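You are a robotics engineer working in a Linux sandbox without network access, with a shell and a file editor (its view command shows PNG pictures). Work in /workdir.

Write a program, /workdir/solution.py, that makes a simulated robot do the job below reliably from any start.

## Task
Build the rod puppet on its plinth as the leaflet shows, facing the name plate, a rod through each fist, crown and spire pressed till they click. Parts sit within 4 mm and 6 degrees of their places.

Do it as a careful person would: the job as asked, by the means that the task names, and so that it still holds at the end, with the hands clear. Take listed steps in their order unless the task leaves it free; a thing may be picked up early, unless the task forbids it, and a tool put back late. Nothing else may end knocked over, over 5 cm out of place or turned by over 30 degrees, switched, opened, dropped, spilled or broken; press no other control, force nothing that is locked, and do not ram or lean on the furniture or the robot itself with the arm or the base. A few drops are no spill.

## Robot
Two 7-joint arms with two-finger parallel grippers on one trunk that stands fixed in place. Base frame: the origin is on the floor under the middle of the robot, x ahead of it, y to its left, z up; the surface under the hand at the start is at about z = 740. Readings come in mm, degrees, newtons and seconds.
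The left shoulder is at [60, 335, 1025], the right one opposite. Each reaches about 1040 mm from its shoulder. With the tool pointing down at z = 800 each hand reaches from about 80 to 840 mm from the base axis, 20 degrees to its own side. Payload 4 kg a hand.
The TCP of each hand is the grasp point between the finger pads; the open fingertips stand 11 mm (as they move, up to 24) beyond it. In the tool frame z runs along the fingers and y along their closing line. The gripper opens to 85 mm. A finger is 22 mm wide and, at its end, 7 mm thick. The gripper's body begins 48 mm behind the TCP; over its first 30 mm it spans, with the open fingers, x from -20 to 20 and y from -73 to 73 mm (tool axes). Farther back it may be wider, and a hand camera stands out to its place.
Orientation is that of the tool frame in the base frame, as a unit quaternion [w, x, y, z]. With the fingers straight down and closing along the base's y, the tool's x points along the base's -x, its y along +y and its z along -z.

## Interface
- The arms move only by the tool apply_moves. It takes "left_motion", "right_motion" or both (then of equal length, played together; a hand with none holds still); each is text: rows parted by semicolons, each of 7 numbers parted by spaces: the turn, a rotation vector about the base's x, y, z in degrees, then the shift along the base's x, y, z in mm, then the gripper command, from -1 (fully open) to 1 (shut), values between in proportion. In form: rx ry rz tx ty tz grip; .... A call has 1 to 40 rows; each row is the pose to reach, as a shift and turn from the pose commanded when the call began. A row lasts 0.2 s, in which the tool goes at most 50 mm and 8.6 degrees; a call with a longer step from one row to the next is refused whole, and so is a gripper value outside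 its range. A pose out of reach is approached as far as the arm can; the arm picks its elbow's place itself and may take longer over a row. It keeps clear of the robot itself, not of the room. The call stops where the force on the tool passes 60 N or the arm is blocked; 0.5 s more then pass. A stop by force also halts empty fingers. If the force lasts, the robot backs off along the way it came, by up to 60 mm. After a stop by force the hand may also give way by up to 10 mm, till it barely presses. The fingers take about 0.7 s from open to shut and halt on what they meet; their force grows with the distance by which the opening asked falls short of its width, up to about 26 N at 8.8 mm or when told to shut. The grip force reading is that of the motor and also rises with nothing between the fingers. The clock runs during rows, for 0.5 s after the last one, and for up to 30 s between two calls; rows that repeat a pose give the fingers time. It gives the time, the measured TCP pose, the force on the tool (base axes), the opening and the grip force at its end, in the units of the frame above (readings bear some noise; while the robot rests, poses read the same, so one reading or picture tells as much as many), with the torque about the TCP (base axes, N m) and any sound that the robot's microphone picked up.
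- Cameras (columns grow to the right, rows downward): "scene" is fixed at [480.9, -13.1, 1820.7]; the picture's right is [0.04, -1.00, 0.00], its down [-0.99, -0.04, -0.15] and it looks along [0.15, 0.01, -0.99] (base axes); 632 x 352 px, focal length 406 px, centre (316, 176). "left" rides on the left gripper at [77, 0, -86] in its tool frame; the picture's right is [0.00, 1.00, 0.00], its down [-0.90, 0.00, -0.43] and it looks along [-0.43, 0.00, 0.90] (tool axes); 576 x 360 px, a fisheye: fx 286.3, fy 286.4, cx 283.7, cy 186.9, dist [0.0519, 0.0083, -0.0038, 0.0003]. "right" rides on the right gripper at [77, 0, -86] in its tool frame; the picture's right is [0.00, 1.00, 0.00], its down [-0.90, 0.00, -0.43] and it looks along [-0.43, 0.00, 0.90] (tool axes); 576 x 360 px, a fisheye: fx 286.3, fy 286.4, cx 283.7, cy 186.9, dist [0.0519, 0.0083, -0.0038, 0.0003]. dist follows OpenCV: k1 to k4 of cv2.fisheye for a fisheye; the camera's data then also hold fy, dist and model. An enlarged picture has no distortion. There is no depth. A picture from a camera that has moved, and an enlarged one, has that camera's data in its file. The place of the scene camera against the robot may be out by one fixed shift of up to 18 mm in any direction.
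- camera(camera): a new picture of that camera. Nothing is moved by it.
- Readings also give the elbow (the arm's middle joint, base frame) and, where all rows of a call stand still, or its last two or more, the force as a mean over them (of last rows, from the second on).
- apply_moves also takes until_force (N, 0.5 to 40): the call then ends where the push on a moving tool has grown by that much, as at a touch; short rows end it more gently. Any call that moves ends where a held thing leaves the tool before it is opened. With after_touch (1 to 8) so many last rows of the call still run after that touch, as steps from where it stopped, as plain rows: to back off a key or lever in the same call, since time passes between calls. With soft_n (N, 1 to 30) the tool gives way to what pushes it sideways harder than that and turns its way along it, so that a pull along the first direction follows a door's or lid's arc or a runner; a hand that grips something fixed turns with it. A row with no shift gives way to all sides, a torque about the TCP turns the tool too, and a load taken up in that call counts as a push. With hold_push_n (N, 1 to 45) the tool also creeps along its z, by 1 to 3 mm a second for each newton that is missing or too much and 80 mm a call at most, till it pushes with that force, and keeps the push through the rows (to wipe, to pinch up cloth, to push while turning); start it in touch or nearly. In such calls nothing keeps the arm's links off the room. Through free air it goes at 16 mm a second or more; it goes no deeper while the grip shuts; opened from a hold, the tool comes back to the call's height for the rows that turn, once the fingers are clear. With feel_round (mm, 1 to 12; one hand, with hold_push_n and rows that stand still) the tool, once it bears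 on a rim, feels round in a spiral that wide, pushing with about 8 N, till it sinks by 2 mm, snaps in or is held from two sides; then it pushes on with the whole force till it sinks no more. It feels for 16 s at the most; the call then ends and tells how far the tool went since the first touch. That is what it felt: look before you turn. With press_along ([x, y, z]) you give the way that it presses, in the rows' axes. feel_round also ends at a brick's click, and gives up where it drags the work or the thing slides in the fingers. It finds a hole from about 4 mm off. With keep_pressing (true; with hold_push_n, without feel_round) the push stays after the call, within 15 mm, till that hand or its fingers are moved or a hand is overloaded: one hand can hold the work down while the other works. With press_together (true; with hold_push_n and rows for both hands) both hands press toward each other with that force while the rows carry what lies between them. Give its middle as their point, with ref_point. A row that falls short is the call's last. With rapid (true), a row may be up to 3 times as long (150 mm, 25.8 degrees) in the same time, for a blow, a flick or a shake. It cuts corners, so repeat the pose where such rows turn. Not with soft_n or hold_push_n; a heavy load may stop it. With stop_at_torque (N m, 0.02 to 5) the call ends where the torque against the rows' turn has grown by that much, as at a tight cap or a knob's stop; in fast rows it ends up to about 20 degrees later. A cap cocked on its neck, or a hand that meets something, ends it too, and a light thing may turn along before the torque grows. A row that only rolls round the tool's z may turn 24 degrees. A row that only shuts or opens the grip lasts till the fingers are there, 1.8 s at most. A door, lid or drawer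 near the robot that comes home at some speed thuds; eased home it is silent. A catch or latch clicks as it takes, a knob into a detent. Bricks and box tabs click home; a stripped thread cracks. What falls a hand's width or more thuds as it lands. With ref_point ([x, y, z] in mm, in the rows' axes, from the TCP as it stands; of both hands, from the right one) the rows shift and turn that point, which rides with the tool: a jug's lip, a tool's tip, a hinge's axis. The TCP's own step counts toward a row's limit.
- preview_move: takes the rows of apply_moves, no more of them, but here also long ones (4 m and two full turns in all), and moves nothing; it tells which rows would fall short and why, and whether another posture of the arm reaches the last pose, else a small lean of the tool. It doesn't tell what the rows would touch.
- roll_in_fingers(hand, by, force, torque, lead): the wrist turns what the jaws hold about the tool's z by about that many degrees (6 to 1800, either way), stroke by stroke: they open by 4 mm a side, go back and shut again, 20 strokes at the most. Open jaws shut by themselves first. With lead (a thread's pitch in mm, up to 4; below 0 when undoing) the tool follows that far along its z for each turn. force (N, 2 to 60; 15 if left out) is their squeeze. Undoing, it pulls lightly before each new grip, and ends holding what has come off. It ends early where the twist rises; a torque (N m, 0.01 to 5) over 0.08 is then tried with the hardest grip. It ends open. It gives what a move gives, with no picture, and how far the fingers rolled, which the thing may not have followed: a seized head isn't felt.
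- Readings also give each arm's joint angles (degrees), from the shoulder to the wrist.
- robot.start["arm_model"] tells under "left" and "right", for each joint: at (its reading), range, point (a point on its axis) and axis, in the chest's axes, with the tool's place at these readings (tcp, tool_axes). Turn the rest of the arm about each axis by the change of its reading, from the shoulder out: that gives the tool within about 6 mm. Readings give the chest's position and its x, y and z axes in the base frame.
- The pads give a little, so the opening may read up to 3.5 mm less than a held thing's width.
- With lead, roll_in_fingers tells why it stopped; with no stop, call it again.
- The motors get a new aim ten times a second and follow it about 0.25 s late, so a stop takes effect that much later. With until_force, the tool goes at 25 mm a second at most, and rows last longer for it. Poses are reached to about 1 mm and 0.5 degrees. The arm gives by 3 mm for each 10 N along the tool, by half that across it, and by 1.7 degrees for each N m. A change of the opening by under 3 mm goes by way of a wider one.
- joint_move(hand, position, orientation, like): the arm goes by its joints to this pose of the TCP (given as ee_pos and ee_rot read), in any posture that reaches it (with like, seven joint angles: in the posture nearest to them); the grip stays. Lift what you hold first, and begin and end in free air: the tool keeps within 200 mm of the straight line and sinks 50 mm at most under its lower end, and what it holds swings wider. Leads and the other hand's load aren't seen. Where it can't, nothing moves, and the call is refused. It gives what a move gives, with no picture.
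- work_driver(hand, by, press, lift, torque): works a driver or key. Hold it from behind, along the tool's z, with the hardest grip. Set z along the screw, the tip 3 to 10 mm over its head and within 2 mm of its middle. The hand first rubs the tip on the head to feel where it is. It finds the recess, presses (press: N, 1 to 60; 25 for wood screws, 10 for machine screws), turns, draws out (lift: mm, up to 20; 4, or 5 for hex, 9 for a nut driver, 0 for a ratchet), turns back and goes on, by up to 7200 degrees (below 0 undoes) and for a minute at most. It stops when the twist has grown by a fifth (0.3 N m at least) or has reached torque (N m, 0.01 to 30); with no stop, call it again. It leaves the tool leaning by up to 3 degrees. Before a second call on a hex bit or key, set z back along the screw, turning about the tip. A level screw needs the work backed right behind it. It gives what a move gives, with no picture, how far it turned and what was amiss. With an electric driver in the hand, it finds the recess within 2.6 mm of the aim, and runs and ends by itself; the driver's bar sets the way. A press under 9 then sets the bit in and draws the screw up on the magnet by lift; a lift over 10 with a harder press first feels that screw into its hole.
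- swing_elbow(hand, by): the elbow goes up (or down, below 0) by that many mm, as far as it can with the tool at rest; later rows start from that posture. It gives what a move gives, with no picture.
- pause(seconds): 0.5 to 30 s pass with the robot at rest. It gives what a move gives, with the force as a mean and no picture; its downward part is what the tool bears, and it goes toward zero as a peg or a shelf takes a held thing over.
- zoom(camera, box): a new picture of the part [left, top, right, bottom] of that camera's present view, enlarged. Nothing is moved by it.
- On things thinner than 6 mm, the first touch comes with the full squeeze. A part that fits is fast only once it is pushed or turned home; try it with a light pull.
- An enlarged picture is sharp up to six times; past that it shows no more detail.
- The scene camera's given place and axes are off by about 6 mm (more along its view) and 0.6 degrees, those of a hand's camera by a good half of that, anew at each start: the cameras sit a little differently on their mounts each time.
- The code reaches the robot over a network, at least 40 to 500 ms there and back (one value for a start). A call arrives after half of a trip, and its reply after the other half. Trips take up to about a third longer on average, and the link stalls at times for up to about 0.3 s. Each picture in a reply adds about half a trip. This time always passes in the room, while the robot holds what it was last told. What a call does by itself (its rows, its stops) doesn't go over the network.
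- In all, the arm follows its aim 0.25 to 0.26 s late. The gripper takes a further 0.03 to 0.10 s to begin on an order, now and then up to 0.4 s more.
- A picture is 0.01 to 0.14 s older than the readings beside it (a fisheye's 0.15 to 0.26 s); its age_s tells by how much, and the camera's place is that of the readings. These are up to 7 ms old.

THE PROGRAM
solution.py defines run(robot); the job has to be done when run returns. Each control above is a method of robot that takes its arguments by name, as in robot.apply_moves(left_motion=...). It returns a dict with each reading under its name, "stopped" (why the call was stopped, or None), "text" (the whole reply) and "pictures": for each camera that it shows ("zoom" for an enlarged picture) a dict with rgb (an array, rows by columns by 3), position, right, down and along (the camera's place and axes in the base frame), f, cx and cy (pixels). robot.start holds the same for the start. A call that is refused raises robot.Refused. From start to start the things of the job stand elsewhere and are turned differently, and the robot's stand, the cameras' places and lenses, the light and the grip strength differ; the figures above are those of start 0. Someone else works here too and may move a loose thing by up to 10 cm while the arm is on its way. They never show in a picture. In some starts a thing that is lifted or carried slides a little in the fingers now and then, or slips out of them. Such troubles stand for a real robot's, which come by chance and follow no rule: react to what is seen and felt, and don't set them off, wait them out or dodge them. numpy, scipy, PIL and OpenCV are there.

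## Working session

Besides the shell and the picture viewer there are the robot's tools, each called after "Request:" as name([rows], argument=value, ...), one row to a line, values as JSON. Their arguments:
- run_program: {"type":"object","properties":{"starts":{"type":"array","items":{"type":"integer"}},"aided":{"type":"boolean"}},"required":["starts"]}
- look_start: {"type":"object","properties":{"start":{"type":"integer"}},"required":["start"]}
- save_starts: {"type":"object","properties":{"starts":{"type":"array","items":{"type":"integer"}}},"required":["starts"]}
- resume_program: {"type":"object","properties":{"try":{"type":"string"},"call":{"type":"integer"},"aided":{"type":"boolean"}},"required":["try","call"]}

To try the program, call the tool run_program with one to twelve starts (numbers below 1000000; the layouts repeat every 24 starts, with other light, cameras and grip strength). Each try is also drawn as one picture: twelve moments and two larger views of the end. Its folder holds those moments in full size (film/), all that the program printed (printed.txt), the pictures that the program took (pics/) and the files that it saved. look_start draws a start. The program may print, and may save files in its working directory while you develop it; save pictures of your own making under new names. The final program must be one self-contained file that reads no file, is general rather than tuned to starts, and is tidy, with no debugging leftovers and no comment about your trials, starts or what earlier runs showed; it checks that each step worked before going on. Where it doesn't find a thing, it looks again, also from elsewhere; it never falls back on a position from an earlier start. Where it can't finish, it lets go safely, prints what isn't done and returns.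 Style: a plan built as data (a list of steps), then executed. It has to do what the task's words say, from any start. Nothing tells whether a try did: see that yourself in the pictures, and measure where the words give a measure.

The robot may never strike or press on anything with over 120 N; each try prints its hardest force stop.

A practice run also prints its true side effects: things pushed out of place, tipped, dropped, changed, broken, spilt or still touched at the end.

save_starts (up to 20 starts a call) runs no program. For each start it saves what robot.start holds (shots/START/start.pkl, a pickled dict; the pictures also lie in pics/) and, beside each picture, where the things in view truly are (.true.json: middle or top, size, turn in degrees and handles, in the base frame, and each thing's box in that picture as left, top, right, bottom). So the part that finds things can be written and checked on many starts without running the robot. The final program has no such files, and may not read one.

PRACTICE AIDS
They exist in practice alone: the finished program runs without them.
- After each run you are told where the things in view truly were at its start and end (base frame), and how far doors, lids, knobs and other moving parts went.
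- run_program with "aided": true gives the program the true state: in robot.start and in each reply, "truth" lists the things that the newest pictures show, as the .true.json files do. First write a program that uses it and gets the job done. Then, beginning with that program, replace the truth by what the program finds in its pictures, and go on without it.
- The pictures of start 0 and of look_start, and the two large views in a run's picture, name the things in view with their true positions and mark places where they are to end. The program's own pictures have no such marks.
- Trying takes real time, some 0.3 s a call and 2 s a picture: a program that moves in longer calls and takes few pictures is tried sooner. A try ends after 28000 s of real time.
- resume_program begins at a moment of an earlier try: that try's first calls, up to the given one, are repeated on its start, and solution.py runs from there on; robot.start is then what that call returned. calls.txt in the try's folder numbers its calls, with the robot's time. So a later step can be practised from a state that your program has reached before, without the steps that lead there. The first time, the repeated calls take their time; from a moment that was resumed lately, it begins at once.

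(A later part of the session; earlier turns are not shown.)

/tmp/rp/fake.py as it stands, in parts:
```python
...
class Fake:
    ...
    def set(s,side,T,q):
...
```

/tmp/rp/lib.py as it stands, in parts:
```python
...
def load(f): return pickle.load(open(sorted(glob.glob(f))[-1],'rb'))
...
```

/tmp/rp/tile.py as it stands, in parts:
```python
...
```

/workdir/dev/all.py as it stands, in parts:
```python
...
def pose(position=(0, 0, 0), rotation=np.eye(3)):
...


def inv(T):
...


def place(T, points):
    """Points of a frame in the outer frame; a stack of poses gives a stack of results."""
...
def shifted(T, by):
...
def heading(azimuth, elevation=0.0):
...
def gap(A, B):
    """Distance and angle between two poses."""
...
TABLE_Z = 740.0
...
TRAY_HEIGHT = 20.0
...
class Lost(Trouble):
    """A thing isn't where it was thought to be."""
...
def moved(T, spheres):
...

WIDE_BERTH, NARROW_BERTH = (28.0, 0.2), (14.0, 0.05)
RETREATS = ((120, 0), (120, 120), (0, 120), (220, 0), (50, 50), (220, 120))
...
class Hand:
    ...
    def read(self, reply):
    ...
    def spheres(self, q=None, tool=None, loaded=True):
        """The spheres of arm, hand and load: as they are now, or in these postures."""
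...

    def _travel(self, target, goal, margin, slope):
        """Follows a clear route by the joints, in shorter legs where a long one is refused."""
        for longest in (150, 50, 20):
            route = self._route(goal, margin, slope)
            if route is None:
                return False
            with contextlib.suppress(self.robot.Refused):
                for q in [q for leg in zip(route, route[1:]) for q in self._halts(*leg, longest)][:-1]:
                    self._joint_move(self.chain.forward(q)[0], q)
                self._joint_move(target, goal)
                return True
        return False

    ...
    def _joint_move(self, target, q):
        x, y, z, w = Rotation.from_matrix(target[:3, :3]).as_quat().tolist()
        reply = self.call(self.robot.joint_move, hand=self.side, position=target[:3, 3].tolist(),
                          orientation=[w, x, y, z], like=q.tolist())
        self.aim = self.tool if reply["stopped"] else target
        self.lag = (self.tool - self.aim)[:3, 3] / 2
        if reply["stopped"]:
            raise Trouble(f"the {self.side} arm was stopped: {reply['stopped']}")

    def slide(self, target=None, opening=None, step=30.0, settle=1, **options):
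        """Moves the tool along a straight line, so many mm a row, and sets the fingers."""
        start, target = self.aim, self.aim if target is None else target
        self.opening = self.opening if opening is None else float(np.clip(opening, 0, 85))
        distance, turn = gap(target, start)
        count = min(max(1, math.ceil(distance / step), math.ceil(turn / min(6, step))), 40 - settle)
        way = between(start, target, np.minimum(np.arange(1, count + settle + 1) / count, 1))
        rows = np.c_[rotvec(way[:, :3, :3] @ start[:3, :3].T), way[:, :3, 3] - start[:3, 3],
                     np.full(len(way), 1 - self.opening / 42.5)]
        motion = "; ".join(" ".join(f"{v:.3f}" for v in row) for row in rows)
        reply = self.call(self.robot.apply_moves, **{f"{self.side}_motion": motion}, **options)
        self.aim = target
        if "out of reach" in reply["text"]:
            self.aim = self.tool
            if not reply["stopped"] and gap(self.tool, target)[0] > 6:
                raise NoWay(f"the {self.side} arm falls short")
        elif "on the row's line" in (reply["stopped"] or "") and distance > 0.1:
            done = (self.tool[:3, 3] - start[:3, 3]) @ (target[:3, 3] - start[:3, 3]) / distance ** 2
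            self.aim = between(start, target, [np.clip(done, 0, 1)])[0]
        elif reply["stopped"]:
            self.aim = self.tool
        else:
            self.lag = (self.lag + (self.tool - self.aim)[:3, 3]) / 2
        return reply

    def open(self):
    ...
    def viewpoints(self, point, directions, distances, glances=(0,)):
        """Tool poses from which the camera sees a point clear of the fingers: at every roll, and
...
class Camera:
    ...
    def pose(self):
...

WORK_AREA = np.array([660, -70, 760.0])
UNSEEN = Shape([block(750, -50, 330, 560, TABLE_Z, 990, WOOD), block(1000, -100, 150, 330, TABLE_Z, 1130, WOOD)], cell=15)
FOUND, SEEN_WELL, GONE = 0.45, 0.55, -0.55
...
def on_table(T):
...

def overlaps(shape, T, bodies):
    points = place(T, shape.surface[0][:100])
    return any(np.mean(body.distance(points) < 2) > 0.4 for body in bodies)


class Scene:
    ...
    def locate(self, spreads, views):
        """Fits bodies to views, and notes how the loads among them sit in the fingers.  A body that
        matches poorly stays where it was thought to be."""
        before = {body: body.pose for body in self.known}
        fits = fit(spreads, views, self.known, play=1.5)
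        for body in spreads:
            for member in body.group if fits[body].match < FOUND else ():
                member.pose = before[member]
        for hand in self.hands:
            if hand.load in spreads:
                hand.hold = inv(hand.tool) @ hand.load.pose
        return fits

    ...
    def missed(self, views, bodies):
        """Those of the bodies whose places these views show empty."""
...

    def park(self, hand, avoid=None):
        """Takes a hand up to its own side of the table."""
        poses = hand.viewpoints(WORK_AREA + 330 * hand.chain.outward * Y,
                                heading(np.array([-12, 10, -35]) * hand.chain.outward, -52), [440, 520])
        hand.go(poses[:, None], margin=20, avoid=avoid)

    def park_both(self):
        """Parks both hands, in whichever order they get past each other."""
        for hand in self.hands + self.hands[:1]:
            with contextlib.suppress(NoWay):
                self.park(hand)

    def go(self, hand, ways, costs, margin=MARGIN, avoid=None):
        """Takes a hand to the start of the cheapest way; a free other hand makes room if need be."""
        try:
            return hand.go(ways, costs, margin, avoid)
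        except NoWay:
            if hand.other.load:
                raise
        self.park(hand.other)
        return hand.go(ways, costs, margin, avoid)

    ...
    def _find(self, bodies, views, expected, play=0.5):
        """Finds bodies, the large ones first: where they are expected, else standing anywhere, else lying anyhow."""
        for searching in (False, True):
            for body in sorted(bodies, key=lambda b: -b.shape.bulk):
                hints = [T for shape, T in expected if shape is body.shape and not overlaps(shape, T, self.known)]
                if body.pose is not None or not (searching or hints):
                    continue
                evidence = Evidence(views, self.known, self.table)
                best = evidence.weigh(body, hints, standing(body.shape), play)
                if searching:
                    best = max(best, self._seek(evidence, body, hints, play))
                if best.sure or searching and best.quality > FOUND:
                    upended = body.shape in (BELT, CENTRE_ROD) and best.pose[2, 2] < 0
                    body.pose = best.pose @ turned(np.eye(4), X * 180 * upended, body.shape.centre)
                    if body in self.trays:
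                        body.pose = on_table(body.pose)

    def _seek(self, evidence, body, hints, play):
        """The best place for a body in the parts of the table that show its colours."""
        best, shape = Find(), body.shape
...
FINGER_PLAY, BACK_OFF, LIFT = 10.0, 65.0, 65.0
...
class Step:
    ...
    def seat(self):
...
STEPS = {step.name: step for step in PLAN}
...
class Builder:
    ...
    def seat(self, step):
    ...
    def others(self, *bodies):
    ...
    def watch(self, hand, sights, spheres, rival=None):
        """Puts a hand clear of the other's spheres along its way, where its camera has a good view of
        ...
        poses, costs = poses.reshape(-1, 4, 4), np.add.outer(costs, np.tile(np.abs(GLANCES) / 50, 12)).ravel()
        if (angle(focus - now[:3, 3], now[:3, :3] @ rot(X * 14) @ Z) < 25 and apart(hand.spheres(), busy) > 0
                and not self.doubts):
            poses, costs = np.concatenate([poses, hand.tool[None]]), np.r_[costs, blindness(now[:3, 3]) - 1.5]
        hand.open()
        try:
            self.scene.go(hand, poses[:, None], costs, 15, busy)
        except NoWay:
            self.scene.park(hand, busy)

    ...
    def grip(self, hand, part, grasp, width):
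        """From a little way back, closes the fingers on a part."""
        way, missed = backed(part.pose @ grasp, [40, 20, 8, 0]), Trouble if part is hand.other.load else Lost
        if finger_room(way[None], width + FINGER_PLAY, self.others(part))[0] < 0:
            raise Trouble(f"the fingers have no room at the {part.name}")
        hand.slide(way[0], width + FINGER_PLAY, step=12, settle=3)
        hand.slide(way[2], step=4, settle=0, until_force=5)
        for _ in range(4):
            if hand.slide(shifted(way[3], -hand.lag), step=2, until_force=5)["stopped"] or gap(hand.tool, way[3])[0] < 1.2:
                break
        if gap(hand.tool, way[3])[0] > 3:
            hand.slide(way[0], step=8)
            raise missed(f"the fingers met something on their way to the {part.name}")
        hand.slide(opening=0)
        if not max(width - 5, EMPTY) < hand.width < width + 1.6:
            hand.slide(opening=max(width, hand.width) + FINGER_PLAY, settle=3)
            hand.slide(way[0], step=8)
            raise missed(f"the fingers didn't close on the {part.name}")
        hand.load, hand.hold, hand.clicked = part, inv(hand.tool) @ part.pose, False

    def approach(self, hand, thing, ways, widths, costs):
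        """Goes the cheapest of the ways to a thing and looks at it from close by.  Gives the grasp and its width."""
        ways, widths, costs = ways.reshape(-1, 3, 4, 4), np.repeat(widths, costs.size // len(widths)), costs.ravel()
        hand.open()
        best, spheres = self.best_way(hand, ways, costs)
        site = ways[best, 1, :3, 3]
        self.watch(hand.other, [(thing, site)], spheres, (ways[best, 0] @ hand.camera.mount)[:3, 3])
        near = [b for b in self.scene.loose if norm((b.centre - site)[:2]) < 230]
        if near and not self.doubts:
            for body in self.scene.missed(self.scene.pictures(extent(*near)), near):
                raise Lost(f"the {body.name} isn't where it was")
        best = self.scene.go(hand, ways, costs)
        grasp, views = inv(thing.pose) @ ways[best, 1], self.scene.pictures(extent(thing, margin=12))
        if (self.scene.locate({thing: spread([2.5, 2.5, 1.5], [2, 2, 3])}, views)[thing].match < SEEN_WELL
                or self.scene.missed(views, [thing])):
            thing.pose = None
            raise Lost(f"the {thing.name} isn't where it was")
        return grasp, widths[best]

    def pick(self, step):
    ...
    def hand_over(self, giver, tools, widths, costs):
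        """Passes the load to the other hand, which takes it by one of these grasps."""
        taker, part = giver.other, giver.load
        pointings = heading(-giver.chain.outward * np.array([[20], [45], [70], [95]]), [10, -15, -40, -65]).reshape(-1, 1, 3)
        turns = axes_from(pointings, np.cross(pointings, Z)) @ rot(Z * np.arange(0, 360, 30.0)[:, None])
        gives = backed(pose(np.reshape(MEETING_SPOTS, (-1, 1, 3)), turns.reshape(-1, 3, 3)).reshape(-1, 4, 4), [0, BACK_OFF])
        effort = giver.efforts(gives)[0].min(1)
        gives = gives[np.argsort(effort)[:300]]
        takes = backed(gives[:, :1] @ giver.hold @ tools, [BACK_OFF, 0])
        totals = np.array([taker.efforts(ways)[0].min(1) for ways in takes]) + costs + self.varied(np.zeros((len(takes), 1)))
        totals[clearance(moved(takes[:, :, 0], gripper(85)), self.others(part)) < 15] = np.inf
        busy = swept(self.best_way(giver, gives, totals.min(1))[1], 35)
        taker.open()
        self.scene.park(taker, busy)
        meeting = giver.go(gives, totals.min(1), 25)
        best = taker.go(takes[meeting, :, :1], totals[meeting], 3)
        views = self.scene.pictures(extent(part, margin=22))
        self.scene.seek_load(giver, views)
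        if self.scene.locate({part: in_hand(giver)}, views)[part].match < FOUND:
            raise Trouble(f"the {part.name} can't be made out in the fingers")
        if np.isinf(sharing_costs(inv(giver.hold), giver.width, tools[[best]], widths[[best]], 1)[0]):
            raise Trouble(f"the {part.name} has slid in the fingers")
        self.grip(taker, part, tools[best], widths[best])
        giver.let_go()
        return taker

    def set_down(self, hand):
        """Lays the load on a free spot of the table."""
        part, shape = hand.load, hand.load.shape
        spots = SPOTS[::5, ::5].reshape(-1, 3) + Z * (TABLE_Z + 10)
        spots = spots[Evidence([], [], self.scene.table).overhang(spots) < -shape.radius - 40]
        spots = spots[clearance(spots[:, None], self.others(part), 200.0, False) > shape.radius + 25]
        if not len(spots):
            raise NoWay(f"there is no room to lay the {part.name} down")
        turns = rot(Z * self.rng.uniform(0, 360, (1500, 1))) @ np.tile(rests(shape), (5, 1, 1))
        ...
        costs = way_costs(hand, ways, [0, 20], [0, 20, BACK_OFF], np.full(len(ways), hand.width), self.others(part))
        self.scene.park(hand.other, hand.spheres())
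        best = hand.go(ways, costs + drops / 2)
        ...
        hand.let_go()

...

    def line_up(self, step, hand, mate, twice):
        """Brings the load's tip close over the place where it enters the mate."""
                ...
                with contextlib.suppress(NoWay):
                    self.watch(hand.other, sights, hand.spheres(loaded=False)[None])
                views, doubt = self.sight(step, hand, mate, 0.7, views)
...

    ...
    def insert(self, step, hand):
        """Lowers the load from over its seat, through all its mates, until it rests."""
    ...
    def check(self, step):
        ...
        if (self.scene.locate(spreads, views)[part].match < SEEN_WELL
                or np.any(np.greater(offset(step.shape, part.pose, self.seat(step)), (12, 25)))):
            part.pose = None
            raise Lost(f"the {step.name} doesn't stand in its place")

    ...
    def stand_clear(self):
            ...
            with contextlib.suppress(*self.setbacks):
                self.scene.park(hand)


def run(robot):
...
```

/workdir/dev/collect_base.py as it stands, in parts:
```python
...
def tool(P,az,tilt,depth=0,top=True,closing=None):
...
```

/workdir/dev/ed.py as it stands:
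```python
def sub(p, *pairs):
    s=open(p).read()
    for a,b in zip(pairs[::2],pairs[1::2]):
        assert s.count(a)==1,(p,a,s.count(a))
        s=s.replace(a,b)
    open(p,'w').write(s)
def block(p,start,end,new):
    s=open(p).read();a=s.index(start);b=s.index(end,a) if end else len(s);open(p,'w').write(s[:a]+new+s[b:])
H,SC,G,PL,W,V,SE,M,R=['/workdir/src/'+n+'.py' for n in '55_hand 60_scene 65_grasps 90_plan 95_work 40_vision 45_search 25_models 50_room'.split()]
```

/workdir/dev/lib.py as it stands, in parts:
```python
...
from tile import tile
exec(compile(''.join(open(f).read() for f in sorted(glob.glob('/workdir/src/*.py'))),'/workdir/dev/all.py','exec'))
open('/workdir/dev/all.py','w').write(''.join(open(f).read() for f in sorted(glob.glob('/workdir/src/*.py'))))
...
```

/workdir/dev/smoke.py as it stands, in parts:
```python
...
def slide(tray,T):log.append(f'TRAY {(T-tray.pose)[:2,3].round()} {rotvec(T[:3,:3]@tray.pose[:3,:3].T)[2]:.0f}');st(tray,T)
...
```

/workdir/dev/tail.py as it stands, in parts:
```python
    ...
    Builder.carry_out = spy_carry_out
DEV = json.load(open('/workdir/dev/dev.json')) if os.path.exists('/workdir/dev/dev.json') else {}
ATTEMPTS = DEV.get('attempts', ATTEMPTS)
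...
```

```bash
cd /workdir; ls /tmp/bench/st1; cat dev/grips.py | head -30; for r in runs/02[3456]_*; do awk -v R=${r#runs/} '/# grasp at/{g=$0} /> grip .* upper arm/{if(g!=""){sub(/.*grasp at /,"",g); printf "\n%s %s |", R, g; on=1}} on&&/apply_moves.* 2r 0.0 0.0 0.0 0.0 0.0 0.0 1.0/{printf " W=%s", $NF; } on&&/!!/{s=$0; sub(/.*!! /,"",s); printf " [%s]", s} on&&/SLID/{s=$0; sub(/.*SLID/,"",s); printf " S%s", s} /=====/{on=0}' $r/log.txt; done | sed 's/  */ /g' | cut -c1-260
```

```text
import re,glob,sys,collections
rows=collections.defaultdict(list)
for f in sorted(sum((glob.glob(f'/workdir/runs/{p}*/log.txt') for p in sys.argv[1:]),[])):
    L=open(f).read().split('\n')
    for i,l in enumerate(L):
        m=re.search(r'grasp at (\[.*?\]) z=(\[.*?\]) y=(\[.*?\]) w=([\d.]+)',l)
        if not m: continue
        name=re.sub('^(left|right) ','',L[i+1].split('grip ')[1].split(' ',1)[1]);w=float(m[4])
        ws=[]
        for k in L[i+2:i+60]:
            if 'apply_moves' in k and re.search(r' 1\.0 (\S+ )?->',k): ws.append(float(re.search(r'\] ([\d.]+) ',k.split('->')[1].split(']',1)[1])[1]))
            if '!!' in k or 'settle' in k or '> grip' in k: break
        if ws: rows[name].append(f"{ws[0]-w:+.1f}"+(f"({ws[-1]-ws[0]:+.1f} {re.sub(' +',' ',m[1])}{re.sub(' +',' ',m[3])})" if abs(ws[-1]-ws[0])>.8 or abs(ws[0]-w)>2.4 else ''))
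for k,v in rows.items(): print(k,*v)

025_start72 [ 30. 0. -10.] z=[-0.26 -0. -0.97] y=[-0. -1. 0.] w=15.4; world z=[-0.07 0.3 -0.95] | W=13.0
025_start72 [ 44. 21. -37.] z=[ 0.18 -0.98 -0. ] y=[-0. -0. -1.] w=15.0; world z=[-0.17 0.05 -0.98] | W=15.3
025_start78 [31. 0. -8.] z=[-0.26 -0. -0.97] y=[-0. -1. -0.] w=15.4; world z=[ 0.04 0.31 -0.95] | W=13.3
025_start78 [ 42. 19. -42.] z=[-0.13 -0.99 -0.08] y=[ 0.96 -0.15 0.25] w=31.1; world z=[ 0.04 -0.11 -0.99] | W=30.3
025_start81 [31. 0. -8.] z=[-0.26 0. -0.97] y=[-0. 1. -0.] w=15.4; world z=[ 0.11 0.29 -0.95] | W=13.0
025_start81 [26. 0. -1.] z=[-0.26 0. -0.97] y=[-0. 1. -0.] w=15.4; world z=[ 0.11 0.29 -0.95] | W=14.6
025_start81 [ 58. 13. -38.] z=[-0.5 -0.87 0. ] y=[0. 0. 1.] w=15.0; world z=[-0.17 -0.85 -0.5 ] | W=15.0
025_start89 [ 9. 19. 3.] z=[ 0.18 -0.92 -0.36] y=[ 0.62 -0.18 0.76] w=33.2; world z=[ 0.48 0.07 -0.87] | W=33.5 [hand_over NoWay the left hand finds no clear way] [hand_over NoWay the left hand finds no clear way] [hand_over NoWay the left hand finds no clear 
025_start89 [ 51. 20. -38.] z=[-0.16 -0.99 0. ] y=[ 0. 0. -1.] w=15.0; world z=[-0.09 -0.08 -0.99] | W=14.8
025_start89 [ 5. 21. 1.] z=[-0.3 -0.95 -0.09] y=[ 0.14 0.05 -0.99] w=26.6; world z=[ 0.2 -0.21 -0.96] | W=12.8 [grip Lost the fingers didn't close on the right upper arm]
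025_start89 [ 1. 19. -1.] z=[-0.26 -0.97 0. ] y=[-0. -0. -1.] w=26.6; world z=[ 0.19 -0.15 -0.97] | W=26.5 S [-1.6 -0.3 -0.9] 2 deg [hand_over Trouble the right upper arm can't be made out in the fingers] S [-0.1 -1.6 0.7] 2 deg
025_start89 [ 45. -19. -38.] z=[0.26 0.97 0. ] y=[0. 0. 1.] w=15.0; world z=[ 0.06 -0.96 0.26] | W=14.7
025_start91 [10. 21. 3.] z=[ 0.02 -0.98 -0.21] y=[ 0.95 -0.04 0.3 ] w=31.3; world z=[ 0.12 -0.17 -0.98] | W=0.0 [grip Lost the fingers didn't close on the left upper arm]
025_start91 [ 9. 20. 2.] z=[ 0.04 -0.98 -0.2 ] y=[ 0.95 -0.02 0.3 ] w=31.2; world z=[ 0.14 -0.15 -0.98] | W=31.3
025_start91 [ 40. -19. -38.] z=[0.5 0.87 0. ] y=[0. 0. 1.] w=15.0; world z=[-0.23 -0.82 0.52] | W=15.0
025_start91 [ 49. 20. -37.] z=[-0.03 -1. 0. ] y=[ 0. -0. 1.] w=15.0; world z=[-0.01 0. -1. ] | W=15.1 [fit_part NoWay the right hand finds no clear way] [fit_part NoWay the right hand finds no clear way] [fit_part NoWay the right hand finds no clear way] [fit_
025_start91 [ 44. 21. -37.] z=[ 0.2 -0.98 0. ] y=[ 0. -0. 1.] w=15.0; world z=[-0.1 -0.18 -0.98] | W=15.2
025_start94 [31. 0. -8.] z=[-0.26 0. -0.97] y=[ 0. -1. -0.] w=15.4; world z=[ 0.18 0.26 -0.95] | W=12.7 S [ 0.2 -0.6 -0.3] 1 deg
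025_start94 [ 41. 17. -30.] z=[-0.13 -0.85 -0.51] y=[ 0.92 -0.29 0.25] w=30.6; world z=[ 0.01 0.01 -1. ] | W=30.3 S [ 1.8 -0.7 0.2] 3 deg
026_start100 [31. 0. -8.] z=[-0.26 -0. -0.97] y=[-0. -1. 0.] w=15.4; world z=[ 0.06 0.3 -0.95] | W=13.0 S [0.5 0.8 2.4] 3 deg [sight Trouble the left upper arm can't be made out] [sight Trouble the left upper arm can't be made out] S [0.8 2.1 3.7] 1 deg S [1.7
026_start100 [ 38. 18. -29.] z=[ 0.11 -0.84 -0.53] y=[-0.89 0.15 -0.43] w=30.8; world z=[-0.34 0.3 -0.89] | W=29.8
026_start101 [31. 0. -8.] z=[-0.26 -0. -0.97] y=[-0. -1. 0.] w=15.4; world z=[ 0.14 0.28 -0.95] | W=12.8
026_start101 [ 43. -20. -37.] z=[0.45 0.9 0. ] y=[-0. -0. -1.] w=15.0; world z=[-0.29 -0.35 -0.89] | W=15.4
026_start101 [33. 0. 9.] z=[-0.97 0. -0.26] y=[ 0. -1. 0.] w=14.7; world z=[-0.51 -0.85 0.13] | W=15.6
026_start111 [ 50. 18. -38.] z=[-0.13 -0.99 -0. ] y=[0. 0. 1.] w=15.0; world z=[ 0.03 -0.05 -1. ] | W=14.6
026_start111 [-2. 0. 1.] z=[0.71 0. 0.71] y=[ 0. -1. 0.] w=15.6; world z=[ 0.27 -0.32 -0.91] | W=15.9
026_start111 [ 45. 0. -33.] z=[-0.26 0. -0.97] y=[0. 1. 0.] w=17.0; world z=[0.32 0.92 0.22] | W=16.8
026_start111 [-1. 21. -1.] z=[-0.02 -1. -0. ] y=[ 0.13 -0. -0.99] w=26.6; world z=[-0.01 0. -1. ] | W=13.3 [grip Lost the fingers didn't close on the right upper arm]
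026_start111 [-4. 18. -1.] z=[ 0. -1. 0.] y=[-0. 0. 1.] w=26.6; world z=[ 0. 0. -1.] | W=26.3
026_start111 [39. 0. -4.] z=[-0.87 0. -0.5 ] y=[0. 1. 0.] w=15.4; world z=[-0.11 -0.97 -0.23] | W=13.6
026_start111 [29. 0. -9.] z=[-0.5 -0. -0.87] y=[ 0. -1. -0.] w=15.4; world z=[ 0.35 -0.4 -0.85] | W=13.1 S [ 1.3 0.1 -0.6] 1 deg
026_start113 [ 2. 18. -1.] z=[ 0. -1. 0.03] y=[0.04 0.03 1. ] w=26.7; world z=[-0.01 -0.02 -1. ] | [grip Trouble the fingers have no room at the left upper arm]
026_start113 [ 2. 20. -1.] z=[ 0. -1. 0.01] y=[0.05 0.01 1. ] w=26.7; world z=[ 0. -0.01 -1. ] | W=26.5
026_start113 [-1. 21. -1.] z=[-0.03 -1. 0. ] y=[ 0. 0. -1.] w=26.6; world z=[ 0.02 -0.01 -1. ] | W=26.4
026_start113 [ 60. 10. -38.] z=[-0.97 -0.26 0. ] y=[0. 0. 1.] w=15.0; world z=[ 0.95 0.2 -0.23] | W=15.0
026_start113 [ 8. 19. 15.] z=[-0.05 -0.97 -0.23] y=[-0.99 0.08 -0.15] w=31.9; world z=[ 0.13 0.19 -0.97] | W=25.3 [grip Lost the fingers didn't close on the right upper arm]
026_start113 [ 6. 19. 13.] z=[ 0.04 -0.99 -0.16] y=[-0.97 -0. -0.25] w=31.3; world z=[ 0.15 0.1 -0.98] | W=28.4 [pickings NoWay no hand can pick up the right upper arm] [make_room Lost no hand can get at the right upper arm] [pickings NoWay no hand can pick up
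026_start115 [ 48. 18. -37.] z=[-0.02 -1. 0. ] y=[-0. -0. 1.] w=15.0; world z=[-0.01 -0. -1. ] | W=14.6 S [ 0.1 3.2 -0.2] 2 deg
026_start115 [-7. 0. -5.] z=[0.71 0. 0.71] y=[0. 1. 0.] w=15.6; world z=[-0.15 -0.9 -0.4 ] | W=15.5
026_start115 [ 46. 0. -34.] z=[-0.5 0. -0.87] y=[0. 1. 0.] w=17.0; world z=[0.33 0.94 0.11] | W=16.8
026_start115 [ 44. 19. -37.] z=[ 0.19 -0.98 0. ] y=[ 0. 0. -1.] w=15.0; world z=[-0.12 -0.15 -0.98] | W=15.2
026_start97 [ 42. -18. -44.] z=[0. 1. 0.02] y=[ 0.9 -0.01 0.44] w=30.9; world z=[ 0.01 -0.02 -1. ] | W=31.2
026_start97 [ 36. -15. -44.] z=[0.07 0.8 0.6 ] y=[-0.93 0.26 -0.24] w=30.7; world z=[-0.01 -0.02 -1. ] | W=29.6
026_start97 [31. 0. 14.] z=[-0.87 0. -0.5 ] y=[ 0. -1. 0.] w=14.8; world z=[ 0.05 -0.9 -0.44] | W=15.3
```

```bash
cd /workdir; cat > dev/t43.py <<'E'
import re,glob,sys,collections,numpy as np
rows=collections.defaultdict(list)
for f in sorted(sum((glob.glob(f'/workdir/runs/{p}*/log.txt') for p in sys.argv[1:]),[])):
    L=open(f).read().split('\n')
    for i,l in enumerate(L):
        if 'grasp at' in l and (m:=re.search(r'look \d+: (?:left |right )?(.*?) m=.* E=\[(.*?)\].* tilt (\d+)/(\d+)',L[i-1])) and not any('hand_over' in k for k in L[i-40:i] if '> ' in k):
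            rows[m[1]+(' lying' if int(m[4])>20 else '')].append([float(v) for v in m[2].split()])
for k,v in rows.items(): v=np.array(v);print(f'{k:20}',len(v),v.mean(0).round(1),v.std(0).round(1),v[:,2].tolist())
E
python3 dev/t43.py 025 026; ls /tmp/bench/st1; cat /tmp/bench_st1.out; grep -h -A7 "grasp at.*" runs/026_start1{00,11}/log.txt | grep -B1 -A6 "grip .* collar" | cut -c1-200 | head -60
```

```text
centre rod           13 [-0.1  0.7  0.1] [0.7 0.6 0.5] [-0.3, 0.3, -0.5, 0.9, 0.3, 0.0, 0.2, 0.2, -0.3, -0.6, 0.5, 1.1, -0.4]
skirt                12 [-0.2  0.9  0.5] [0.8 0.9 0.5] [0.1, 0.5, 1.1, 1.1, 0.7, 0.1, 1.2, -0.2, 1.1, 0.3, 0.4, 0.2]
belt                 13 [0.3 0.4 0.2] [0.6 0.9 0.4] [-0.0, 0.7, 0.3, 0.4, 0.3, -0.2, 0.2, 0.1, -0.2, 1.0, -0.5, -0.0, -0.0]
torso                13 [-0.3  0.2  0.9] [0.8 0.6 0.4] [0.1, 1.5, 1.2, 1.2, 0.6, 1.1, 0.5, 0.8, 1.0, 0.5, 1.2, 1.3, 0.6]
wing                 12 [-0.2  0.4  0.9] [1.  1.3 0.4] [1.0, 0.8, 1.0, 1.8, 1.0, 0.8, 0.2, 0.7, 0.8, 0.5, 0.9, 0.8]
collar               14 [-0.3  0.2  0.4] [0.8 0.6 0.5] [-0.6, 0.6, 0.7, 1.1, 0.0, -0.0, 0.7, 0.9, -0.0, 0.8, 0.4, 0.4, 1.0, -0.1]
upper arm            8 [-0.3  0.7  1.3] [0.3 0.8 0.9] [-0.7, 1.0, 1.8, 1.7, 1.1, 2.0, 1.2, 2.5]
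upper arm lying      25 [-0.2  0.2  1.7] [0.6 0.7 0.5] [0.6, 1.4, 1.9, 1.6, 2.4, 1.9, 1.7, 1.3, 1.5, 1.9, 1.0, 1.9, 1.7, 2.5, 2.6, 2.4, 1.3, 1.3, 1.1, 1.9, 1.8, 1.7, 1.9, 1.7, 1.6]
forearm              23 [-0.1  0.   1.2] [0.6 1.  0.6] [0.4, 0.3, 1.0, 0.9, 1.1, 1.0, 1.4, 3.1, 1.5, 0.8, 0.8, 1.0, 1.1, 1.8, 1.7, 1.1, 1.0, 1.5, 1.9, 1.0, 1.2, 1.0, 1.2]
hand rod             14 [ 0.2 -0.1  1. ] [0.8 0.5 0.5] [0.3, 0.3, 1.3, 1.3, 1.0, 1.2, 0.4, 0.4, 1.0, 1.0, 1.6, 1.9, 1.1, 1.1]
head                 6 [ 0.5 -0.1  1. ] [0.6 0.6 0.2] [1.0, 0.5, 1.3, 1.0, 1.1, 0.9]
crown                5 [ 0.  -1.5 -0.2] [0.4 0.4 0.6] [-0.8, -0.8, 0.8, -0.2, -0.1]
spire                5 [0.3 0.  0.8] [0.3 0.3 0.3] [1.3, 0.8, 0.9, 0.7, 0.5]
collar lying         1 [0.  1.3 0.8] [0. 0. 0.] [0.8]
   # grasp at [ 5. -1. 28.] z=[-0.26  0.04 -0.97] y=[ 0.15  0.99 -0.  ] w=33.6; world z=[ 0.17 -0.19 -0.97]
   # > grip left collar
444 917s apply_moves L 6r 0.7 -0.2 0.1 4.4 -6.1 -23.4 -0.0 -> [654.8, 377.5, 806.3] [-0.3, -0.2, -0.7] 44.4 
445 920s apply_moves L 8r 0.0 0.0 0.0 5.3 -5.9 -31.0 -0.0 5 -> [659.4, 371.5, 776.7] [-0.3, 0.4, 0.7] 44.4 
446 921s apply_moves L 5r 0.0 0.0 0.0 1.5 -1.9 -7.5 -0.0 5 -> [660.5, 369.1, 768.0] [0.9, 0.4, -0.9] 44.4 
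447 922s apply_moves L 2r 0.0 0.0 0.0 0.0 0.0 0.0 1.0 -> [664.7, 370.3, 776.3] [0.6, 0.4, 0.9] 0.0 {'stopped': 'stopped in row 2 (left hand): the held thing left the tool; the commanded pose is now th
448 924s apply_moves L 4r 0.0 0.0 0.0 0.0 0.0 0.0 -0.0 -> [664.7, 370.1, 775.8] [-0.7, -0.4, -0.5] 43.6 
449 926s apply_moves L 6r -0.3 0.7 -0.1 -10.2 6.6 31.3 -0.0 -> [655.3, 378.1, 807.5] [0.2, -1.2, -0.2] 43.6 
--
   # grasp at [ 2. -5. 28.] z=[-0.09  0.24 -0.97] y=[0.93 0.36 0.  ] w=33.6; world z=[-0.08 -0.23 -0.97]
   # > grip left collar
524 1078s apply_moves L 6r -0.5 -0.7 0.0 -1.3 -5.5 -23.9 -0.0 -> [680.3, 381.1, 808.8] [-1.4, 0.3, 0.6] 44.0 
525 1080s apply_moves L 8r 0.0 0.0 0.0 -2.6 -7.5 -31.0 -0.0 5 -> [678.2, 372.8, 777.0] [-0.4, 0.4, -0.2] 44.0 
526 1082s apply_moves L 6r 0.0 0.0 0.0 -0.4 -1.5 -8.1 -0.0 5 -> [678.2, 372.1, 768.6] [-0.3, -0.3, 0.6] 44.0 
527 1084s apply_moves L 2r 0.0 0.0 0.0 0.0 0.0 0.0 1.0 -> [678.2, 372.1, 768.7] [-0.9, 0.3, 0.0] 33.4 
528 1087s apply_moves L 12r 0.0 0.0 0.0 0.0 0.0 65.0 1.0 -> [677.7, 372.2, 834.3] [-0.1, -0.6, -0.6] 33.4 
   # > fit_part collar left
--
   # grasp at [ 6.  8. 27.] z=[-0.29 -0.4  -0.87] y=[-0.81  0.59 -0.  ] w=33.6; world z=[ 0.01 -0.5  -0.87]
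   # > grip left collar
624 1271s apply_moves L 6r 0.1 -0.2 -1.2 1.8 -11.1 -21.6 -0.0 -> [665.4, 411.9, 803.2] [0.6, -0.2, 0.2] 44.1 
625 1273s apply_moves L 8r 0.0 0.0 0.0 0.3 -15.9 -27.8 -0.0 5 -> [666.6, 395.9, 776.1] [-0.3, 0.0, 0.4] 44.1 
626 1275s apply_moves L 6r 0.0 0.0 0.0 -0.3 -3.8 -7.1 -0.0 5 -> [665.5, 392.7, 768.1] [0.1, 0.3, 0.8] 44.1 
627 1276s apply_moves L 2r 0.0 0.0 0.0 0.0 0.0 0.0 1.0 -> [667.4, 394.6, 773.9] [-0.1, 1.5, 7.0] 0.0 
628 1278s apply_moves L 4r 0.0 0.0 0.0 0.0 0.0 0.0 -0.0 -> [667.2, 394.8, 774.0] [1.0, -0.5, -0.7] 43.9 
629 1280s apply_moves L 7r 0.0 0.0 0.0 -0.1 19.7 34.9 -0.0 -> [664.7, 411.9, 803.4] [0.6, -0.1, -0.5] 43.9 
--
   # grasp at [-13.  -0.  23.] z=[ 0.87  0.   -0.5 ] y=[ 0. -1.  0.] w=33.6; world z=[ 0.69  0.53 -0.5 ]
   # > grip right collar
701 1427s apply_moves R 6r -0.7 -0.5 0.6 17.5 13.1 -12.6 -0.0 -> [632.4, 343.7, 784.2] [-0.5, -0.1, -0.6] 43.1 
702 1430s apply_moves R 8r 0.0 0.0 0.0 22.0 16.9 -15.9 -0.0 5 -> [653.6, 361.2, 768.1] [0.8, 0.6, 0.8] 43.1 
703 1432s apply_moves R 6r 0.0 0.0 0.0 5.5 4.8 -3.9 -0.0 5 -> [658.4, 366.1, 764.1] [0.4, -0.4, -0.4] 43.1 
704 1433s apply_moves R 2r 0.0 0.0 0.0 0.0 0.0 0.0 1.0 -> [658.4, 366.0, 764.1] [0.4, 0.3, 0.0] 33.8 
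705 1436s apply_moves R 12r 0.0 0.0 0.0 0.0 0.0 65.0 1.0 -> [658.7, 366.0, 829.7] [-0.6, 0.0, -0.8] 33.8 
   # > fit_part collar right
```

```bash
cd /workdir; cat > dev/t44.py <<'E'
from lib import *
import re,collections
rows=collections.defaultdict(list)
for f in sorted(sum((glob.glob(f'/workdir/runs/{p}*/log.txt') for p in sys.argv[1:]),[])):
    L=open(f).read().split('\n')
    for i,l in enumerate(L):
        if 'grasp at' in l and (m:=re.search(r'look (\d+): (.*?) m=.* E=\[(.*?)\].* tilt (\d+)/(\d+)',L[i-1])) and not any('hand_over' in k for k in L[i-40:i] if '> ' in k):
            d=pickle.load(open(f.replace('log.txt',f'looks/{int(m[1]):03}.pkl'),'rb'));T=d['after'][m[2]];z=place(T,STEPS[m[2]].shape.cloud)[:,2].min()-740
            rows[re.sub('left |right ','',m[2])+(' lying' if int(m[5])>20 else '')].append(round(float(z-20*(z>12)),1))
for k,v in rows.items(): print(k,v)
E
python3 dev/t44.py 025 026;  ls /tmp/bench/st1
```

```text
centre rod [-0.3, 0.3, -0.5, 0.9, 0.3, 0.0, 0.2, 0.2, -0.3, -0.6, 0.5, 1.0, -0.4]
skirt [-0.5, -0.1, 0.6, 0.5, -0.1, -0.6, 0.6, -1.0, 0.6, -0.3, -0.2, -0.4]
belt [-0.1, 0.7, 0.3, 0.3, 0.3, -0.3, 0.0, -0.1, -0.4, 1.0, -0.7, -0.1, -0.2]
torso [-0.1, 0.6, 1.0, 1.1, 0.5, 1.1, 0.2, 0.7, 0.9, 0.4, 1.0, 1.1, 0.6]
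wing [6.8, 6.6, 6.9, 7.6, 6.9, 6.7, 6.1, 6.5, 6.7, 6.3, 6.8, 6.6]
collar [-0.1, 0.9, 1.1, 1.5, 0.5, 0.4, 1.0, 1.2, 0.3, 1.2, 0.7, 0.8, 1.5, 0.2]
upper arm [4.1, 5.5, 6.4, 6.3, 5.6, 6.8, 5.7, 127.6]
upper arm lying [0.3, 1.0, -1.3, 1.4, 2.1, 1.6, 1.6, 1.2, 1.3, 1.8, 2.3, 0.9, 1.4, 0.2, 2.3, 2.1, 1.1, 1.1, 0.9, 1.6, 1.6, 1.5, 1.7, 1.4, 3.1]
forearm [4.5, 4.4, 5.3, 5.1, 5.2, 5.2, 5.6, 1.7, 0.8, 4.9, 5.0, 5.0, 5.3, 5.8, 5.8, 5.1, 5.0, 5.5, 6.0, 5.1, 5.3, 5.0, 5.2]
hand rod [0.5, 0.5, 1.5, 1.5, 1.2, 1.4, 0.6, 0.6, 1.2, 1.2, 1.8, 2.1, 1.3, 1.3]
head [1.0, 0.3, 1.3, 0.8, 1.0, 0.8]
crown [-0.6, -0.5, 1.1, 0.1, 0.2]
spire [1.3, 0.7, 0.9, 0.6, 0.5]
collar lying [1.0]
026_start97.pkl
```

```bash
cd /workdir; sed -i "s#glob.glob('/workdir/src/\*.py')#glob.glob(os.environ.get('SRC','/workdir/src')+'/*.py')#g" dev/lib.py; cat > dev/bench.sh <<'E'
#!/bin/bash
# usage: bench.sh TAG run...
tag=$1; shift; cd /workdir; rm -rf /tmp/src_$tag; cp -r src /tmp/src_$tag; export SRC=/tmp/src_$tag; printf '%s\n' "$@" | xargs -P${P:-2} -I{} python3 dev/bench.py $tag {}
E
python3 dev/bsum.py st1 list; cat src/20_shapes.py | sed -n 1,175p | grep -n "def \|class " ; cat src/10_geom.py | grep -n "^def \|^[A-Z]"
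```

```text
st1 old 44 xy med 0.72 >2: 0 >3: 0 | z med 0.45 >2: 0 | ang>3: 0 >6: 0 | match [0.838, 0.853] <.55: [0 0] <.65: [0 1] 
st1 new 44 xy med 0.61 >2: 3 >3: 0 | z med 0.47 >2: 0 | ang>3: 0 >6: 0 | match [0.837, 0.837] <.55: [0 0] <.65: [0 1] slid 6 t 3.9
start97 31 collar | centre rod [0.79, 0.77] [-0.2  2.4  0.8] 1 old [0.8, 0.77] [0.2 0.9 0.4] 1 
12:def stack(section, levels, colour, at=np.eye(4)):
24:def lathe(levels, colour, x=0.0, y=0.0):
28:def block(x, y, half_x, half_y, bottom, top, colour):
32:def limb(a, b, radius_a, radius_b, colour):
41:def flat_below(solid):
45:def drum(bottom, top, radius, fillet):
52:def tenon(half_x, half_y, length, colour=WOOD):
56:def hole(section, x, y, z, half_x, half_y=None, facing=1):
62:def paint(solid, spots):
71:class Shape:
74:    def __init__(self, solids, lines=(), cell=1.0):
86:    def _faces(rings):
91:    def edges(self):
96:        def add(a, b, n1, n2, colour, painted):
119:    def _skin(self):
136:    def _field(self):
150:    def distance(self, points):
159:    def surface(self):
166:    def cloud(self):
4:X, Y, Z = np.eye(3)
8:def unit(v):
13:def rot(vector):
18:def rotvec(matrix):
22:def pose(position=(0, 0, 0), rotation=np.eye(3)):
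29:def inv(T):
34:def place(T, points):
41:def shifted(T, by):
45:def turned(T, vector, about):
51:def axes_from(z, y):
58:def swing(a, b):
66:def angle(a, b):
70:def heading(azimuth, elevation=0.0):
75:def between(A, B, shares):
82:def gap(A, B):
```

```bash
cd /workdir; cat > /tmp/e1.py <<'E'
import sys;sys.path.insert(0,'/workdir/dev')
from ed import *
# park belongs to the hand; a slide that meets the other arm has it make room
sub(SC,'''    def park(self, hand, avoid=None):
        """Takes a hand up to its own side of the table."""
        poses = hand.viewpoints(WORK_AREA + 330 * hand.chain.outward * Y,
                                heading(np.array([-12, 10, -35]) * hand.chain.outward, -52), [440, 520])
        hand.go(poses[:, None], margin=20, avoid=avoid)

''','',
'''                self.park(hand)

    def go''','''                hand.park()

    def go''',
'self.park(hand.other)','hand.other.park()',
'            self.park(hand)\n        return views','            hand.park()\n        return views',
'WORK_AREA = np.array([660, -70, 760.0])\n','')
sub(H,'WIDE_BERTH, NARROW_BERTH = (28.0','WORK_AREA = np.array([660, -70, 760.0])\nWIDE_BERTH, NARROW_BERTH = (28.0',
'''    def _travel(self''','''    def park(self, avoid=None):
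        """Goes up to its own side of the table."""
        outward = self.chain.outward
        poses = self.viewpoints(WORK_AREA + 330 * outward * Y, heading(np.array([-12, 10, -35]) * outward, -52), [440, 520])
        self.go(poses[:, None], margin=20, avoid=avoid)

    def _travel(self''',
'''    def slide(self, target=None, opening=None, step=30.0, settle=1, **options):''','''    def slide(self, target=None, opening=None, step=30.0, settle=1, insist=True, **options):''',
'''        """Moves the tool along a straight line, so many mm a row, and sets the fingers."""''',
'''        """Moves the tool along a straight line, so many mm a row, and sets the fingers.  If it insists,
        a free other hand that is in the way has to make room."""''',
'''            self.aim = self.tool
            if not reply["stopped"] and gap(self.tool, target)[0] > 6:''','''            self.aim = self.tool
            if insist and "the other arm" in reply["text"] and not self.other.load:
                self.other.park()
                return self.slide(target, None, step, settle, False, **options)
            if not reply["stopped"] and gap(self.tool, target)[0] > 6:''')
sub(W,'self.scene.park(hand, busy)','hand.park(busy)','self.scene.park(taker, busy)','taker.park(busy)',
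'self.scene.park(hand.other, hand.spheres())','hand.other.park(hand.spheres())','self.scene.park(hand)','hand.park()',
'''                    self.watch(hand.other, sights, hand.spheres(loaded=False)[None])''',
'''                    self.watch(hand.other, sights, self.way_on(step, hand))''',
'''    def line_up(self''','''    def way_on(self, step, hand):
        """The hand's spheres as they are now, with its load seated, and drawn back from there."""
        down = Z * (self.seat(step) - hand.load.pose)[2, 3]
        return moved(pose([0 * Z, down, down - BACK_OFF * hand.tool[:3, 2]]), hand.spheres(loaded=False))

    def line_up(self''',
'''                or self.scene.missed(views, [thing])):
            thing.pose = None
            raise Lost(f"the {thing.name} isn't where it was")
''','''                or self.scene.missed(views, [thing])):
            raise Lost(f"the {thing.name} isn't where it was")
        if thing in self.scene.loose:
            ground(thing)
''',
'''(12, 25)))):
            part.pose = None
''','''(12, 25)))):
''',
'self.others(part))[0] < 0:','self.others(part))[0] < -1:')
sub(SC,'''def overlaps(''','''def ground(part):
    """Sets a part right on the table or a tray if it is nearly there."""
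    for rise in place(part.pose, part.shape.cloud)[:, 2].min() - TABLE_Z - np.array([0, TRAY_HEIGHT]):
        if abs(rise) < 3.2:
            part.pose = shifted(part.pose, -rise * Z)


def overlaps(''',
'''                    if body in self.trays:
                        body.pose = on_table(body.pose)
''','''                    if body in self.trays:
                        body.pose = on_table(body.pose)
                    elif body in self.parts:
                        ground(body)
''',
'''        for hand in self.hands:
            if hand.load in spreads:''','''        for part in set(self.built) & set(before) - {member for body in spreads for member in body.group}:
            part.pose = self.plinth.pose @ inv(before[self.plinth]) @ part.pose
        for hand in self.hands:
            if hand.load in spreads:''')
E
python3 /tmp/e1.py; grep -n "park" src/*.py dev/fake.py dev/smoke.py dev/tail.py | cut -c1-150; python3 dev/bsum.py st1 list
```

```text
src/55_hand.py:139:    def park(self, avoid=None):
src/55_hand.py:243:                self.other.park()
src/60_scene.py:120:    def park_both(self):
src/60_scene.py:124:                hand.park()
src/60_scene.py:133:        hand.other.park()
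src/60_scene.py:216:            hand.park()
src/95_work.py:167:            hand.park(busy)
src/95_work.py:321:        taker.park(busy)
src/95_work.py:349:        hand.other.park(hand.spheres())
src/95_work.py:607:            self.scene.park_both()
src/95_work.py:660:                hand.park()
dev/smoke.py:12:for h in sc.hands: sc.park(h)
dev/smoke.py:35:        [sc.park(h) for h in sc.hands if norm(h.tool[:2,3]-sc.plinth.pose[:2,3])<250];p=b.bodies[step.name];p.pose=b.seat(step);sc.bui
st1 old 44 xy med 0.72 >2: 0 >3: 0 | z med 0.45 >2: 0 | ang>3: 0 >6: 0 | match [0.838, 0.853] <.55: [0 0] <.65: [0 1] 
st1 new 44 xy med 0.61 >2: 3 >3: 0 | z med 0.47 >2: 0 | ang>3: 0 >6: 0 | match [0.837, 0.837] <.55: [0 0] <.65: [0 1] slid 6 t 3.9
start97 31 collar | centre rod [0.79, 0.77] [-0.2  2.4  0.8] 1 old [0.8, 0.77] [0.2 0.9 0.4] 1 
```

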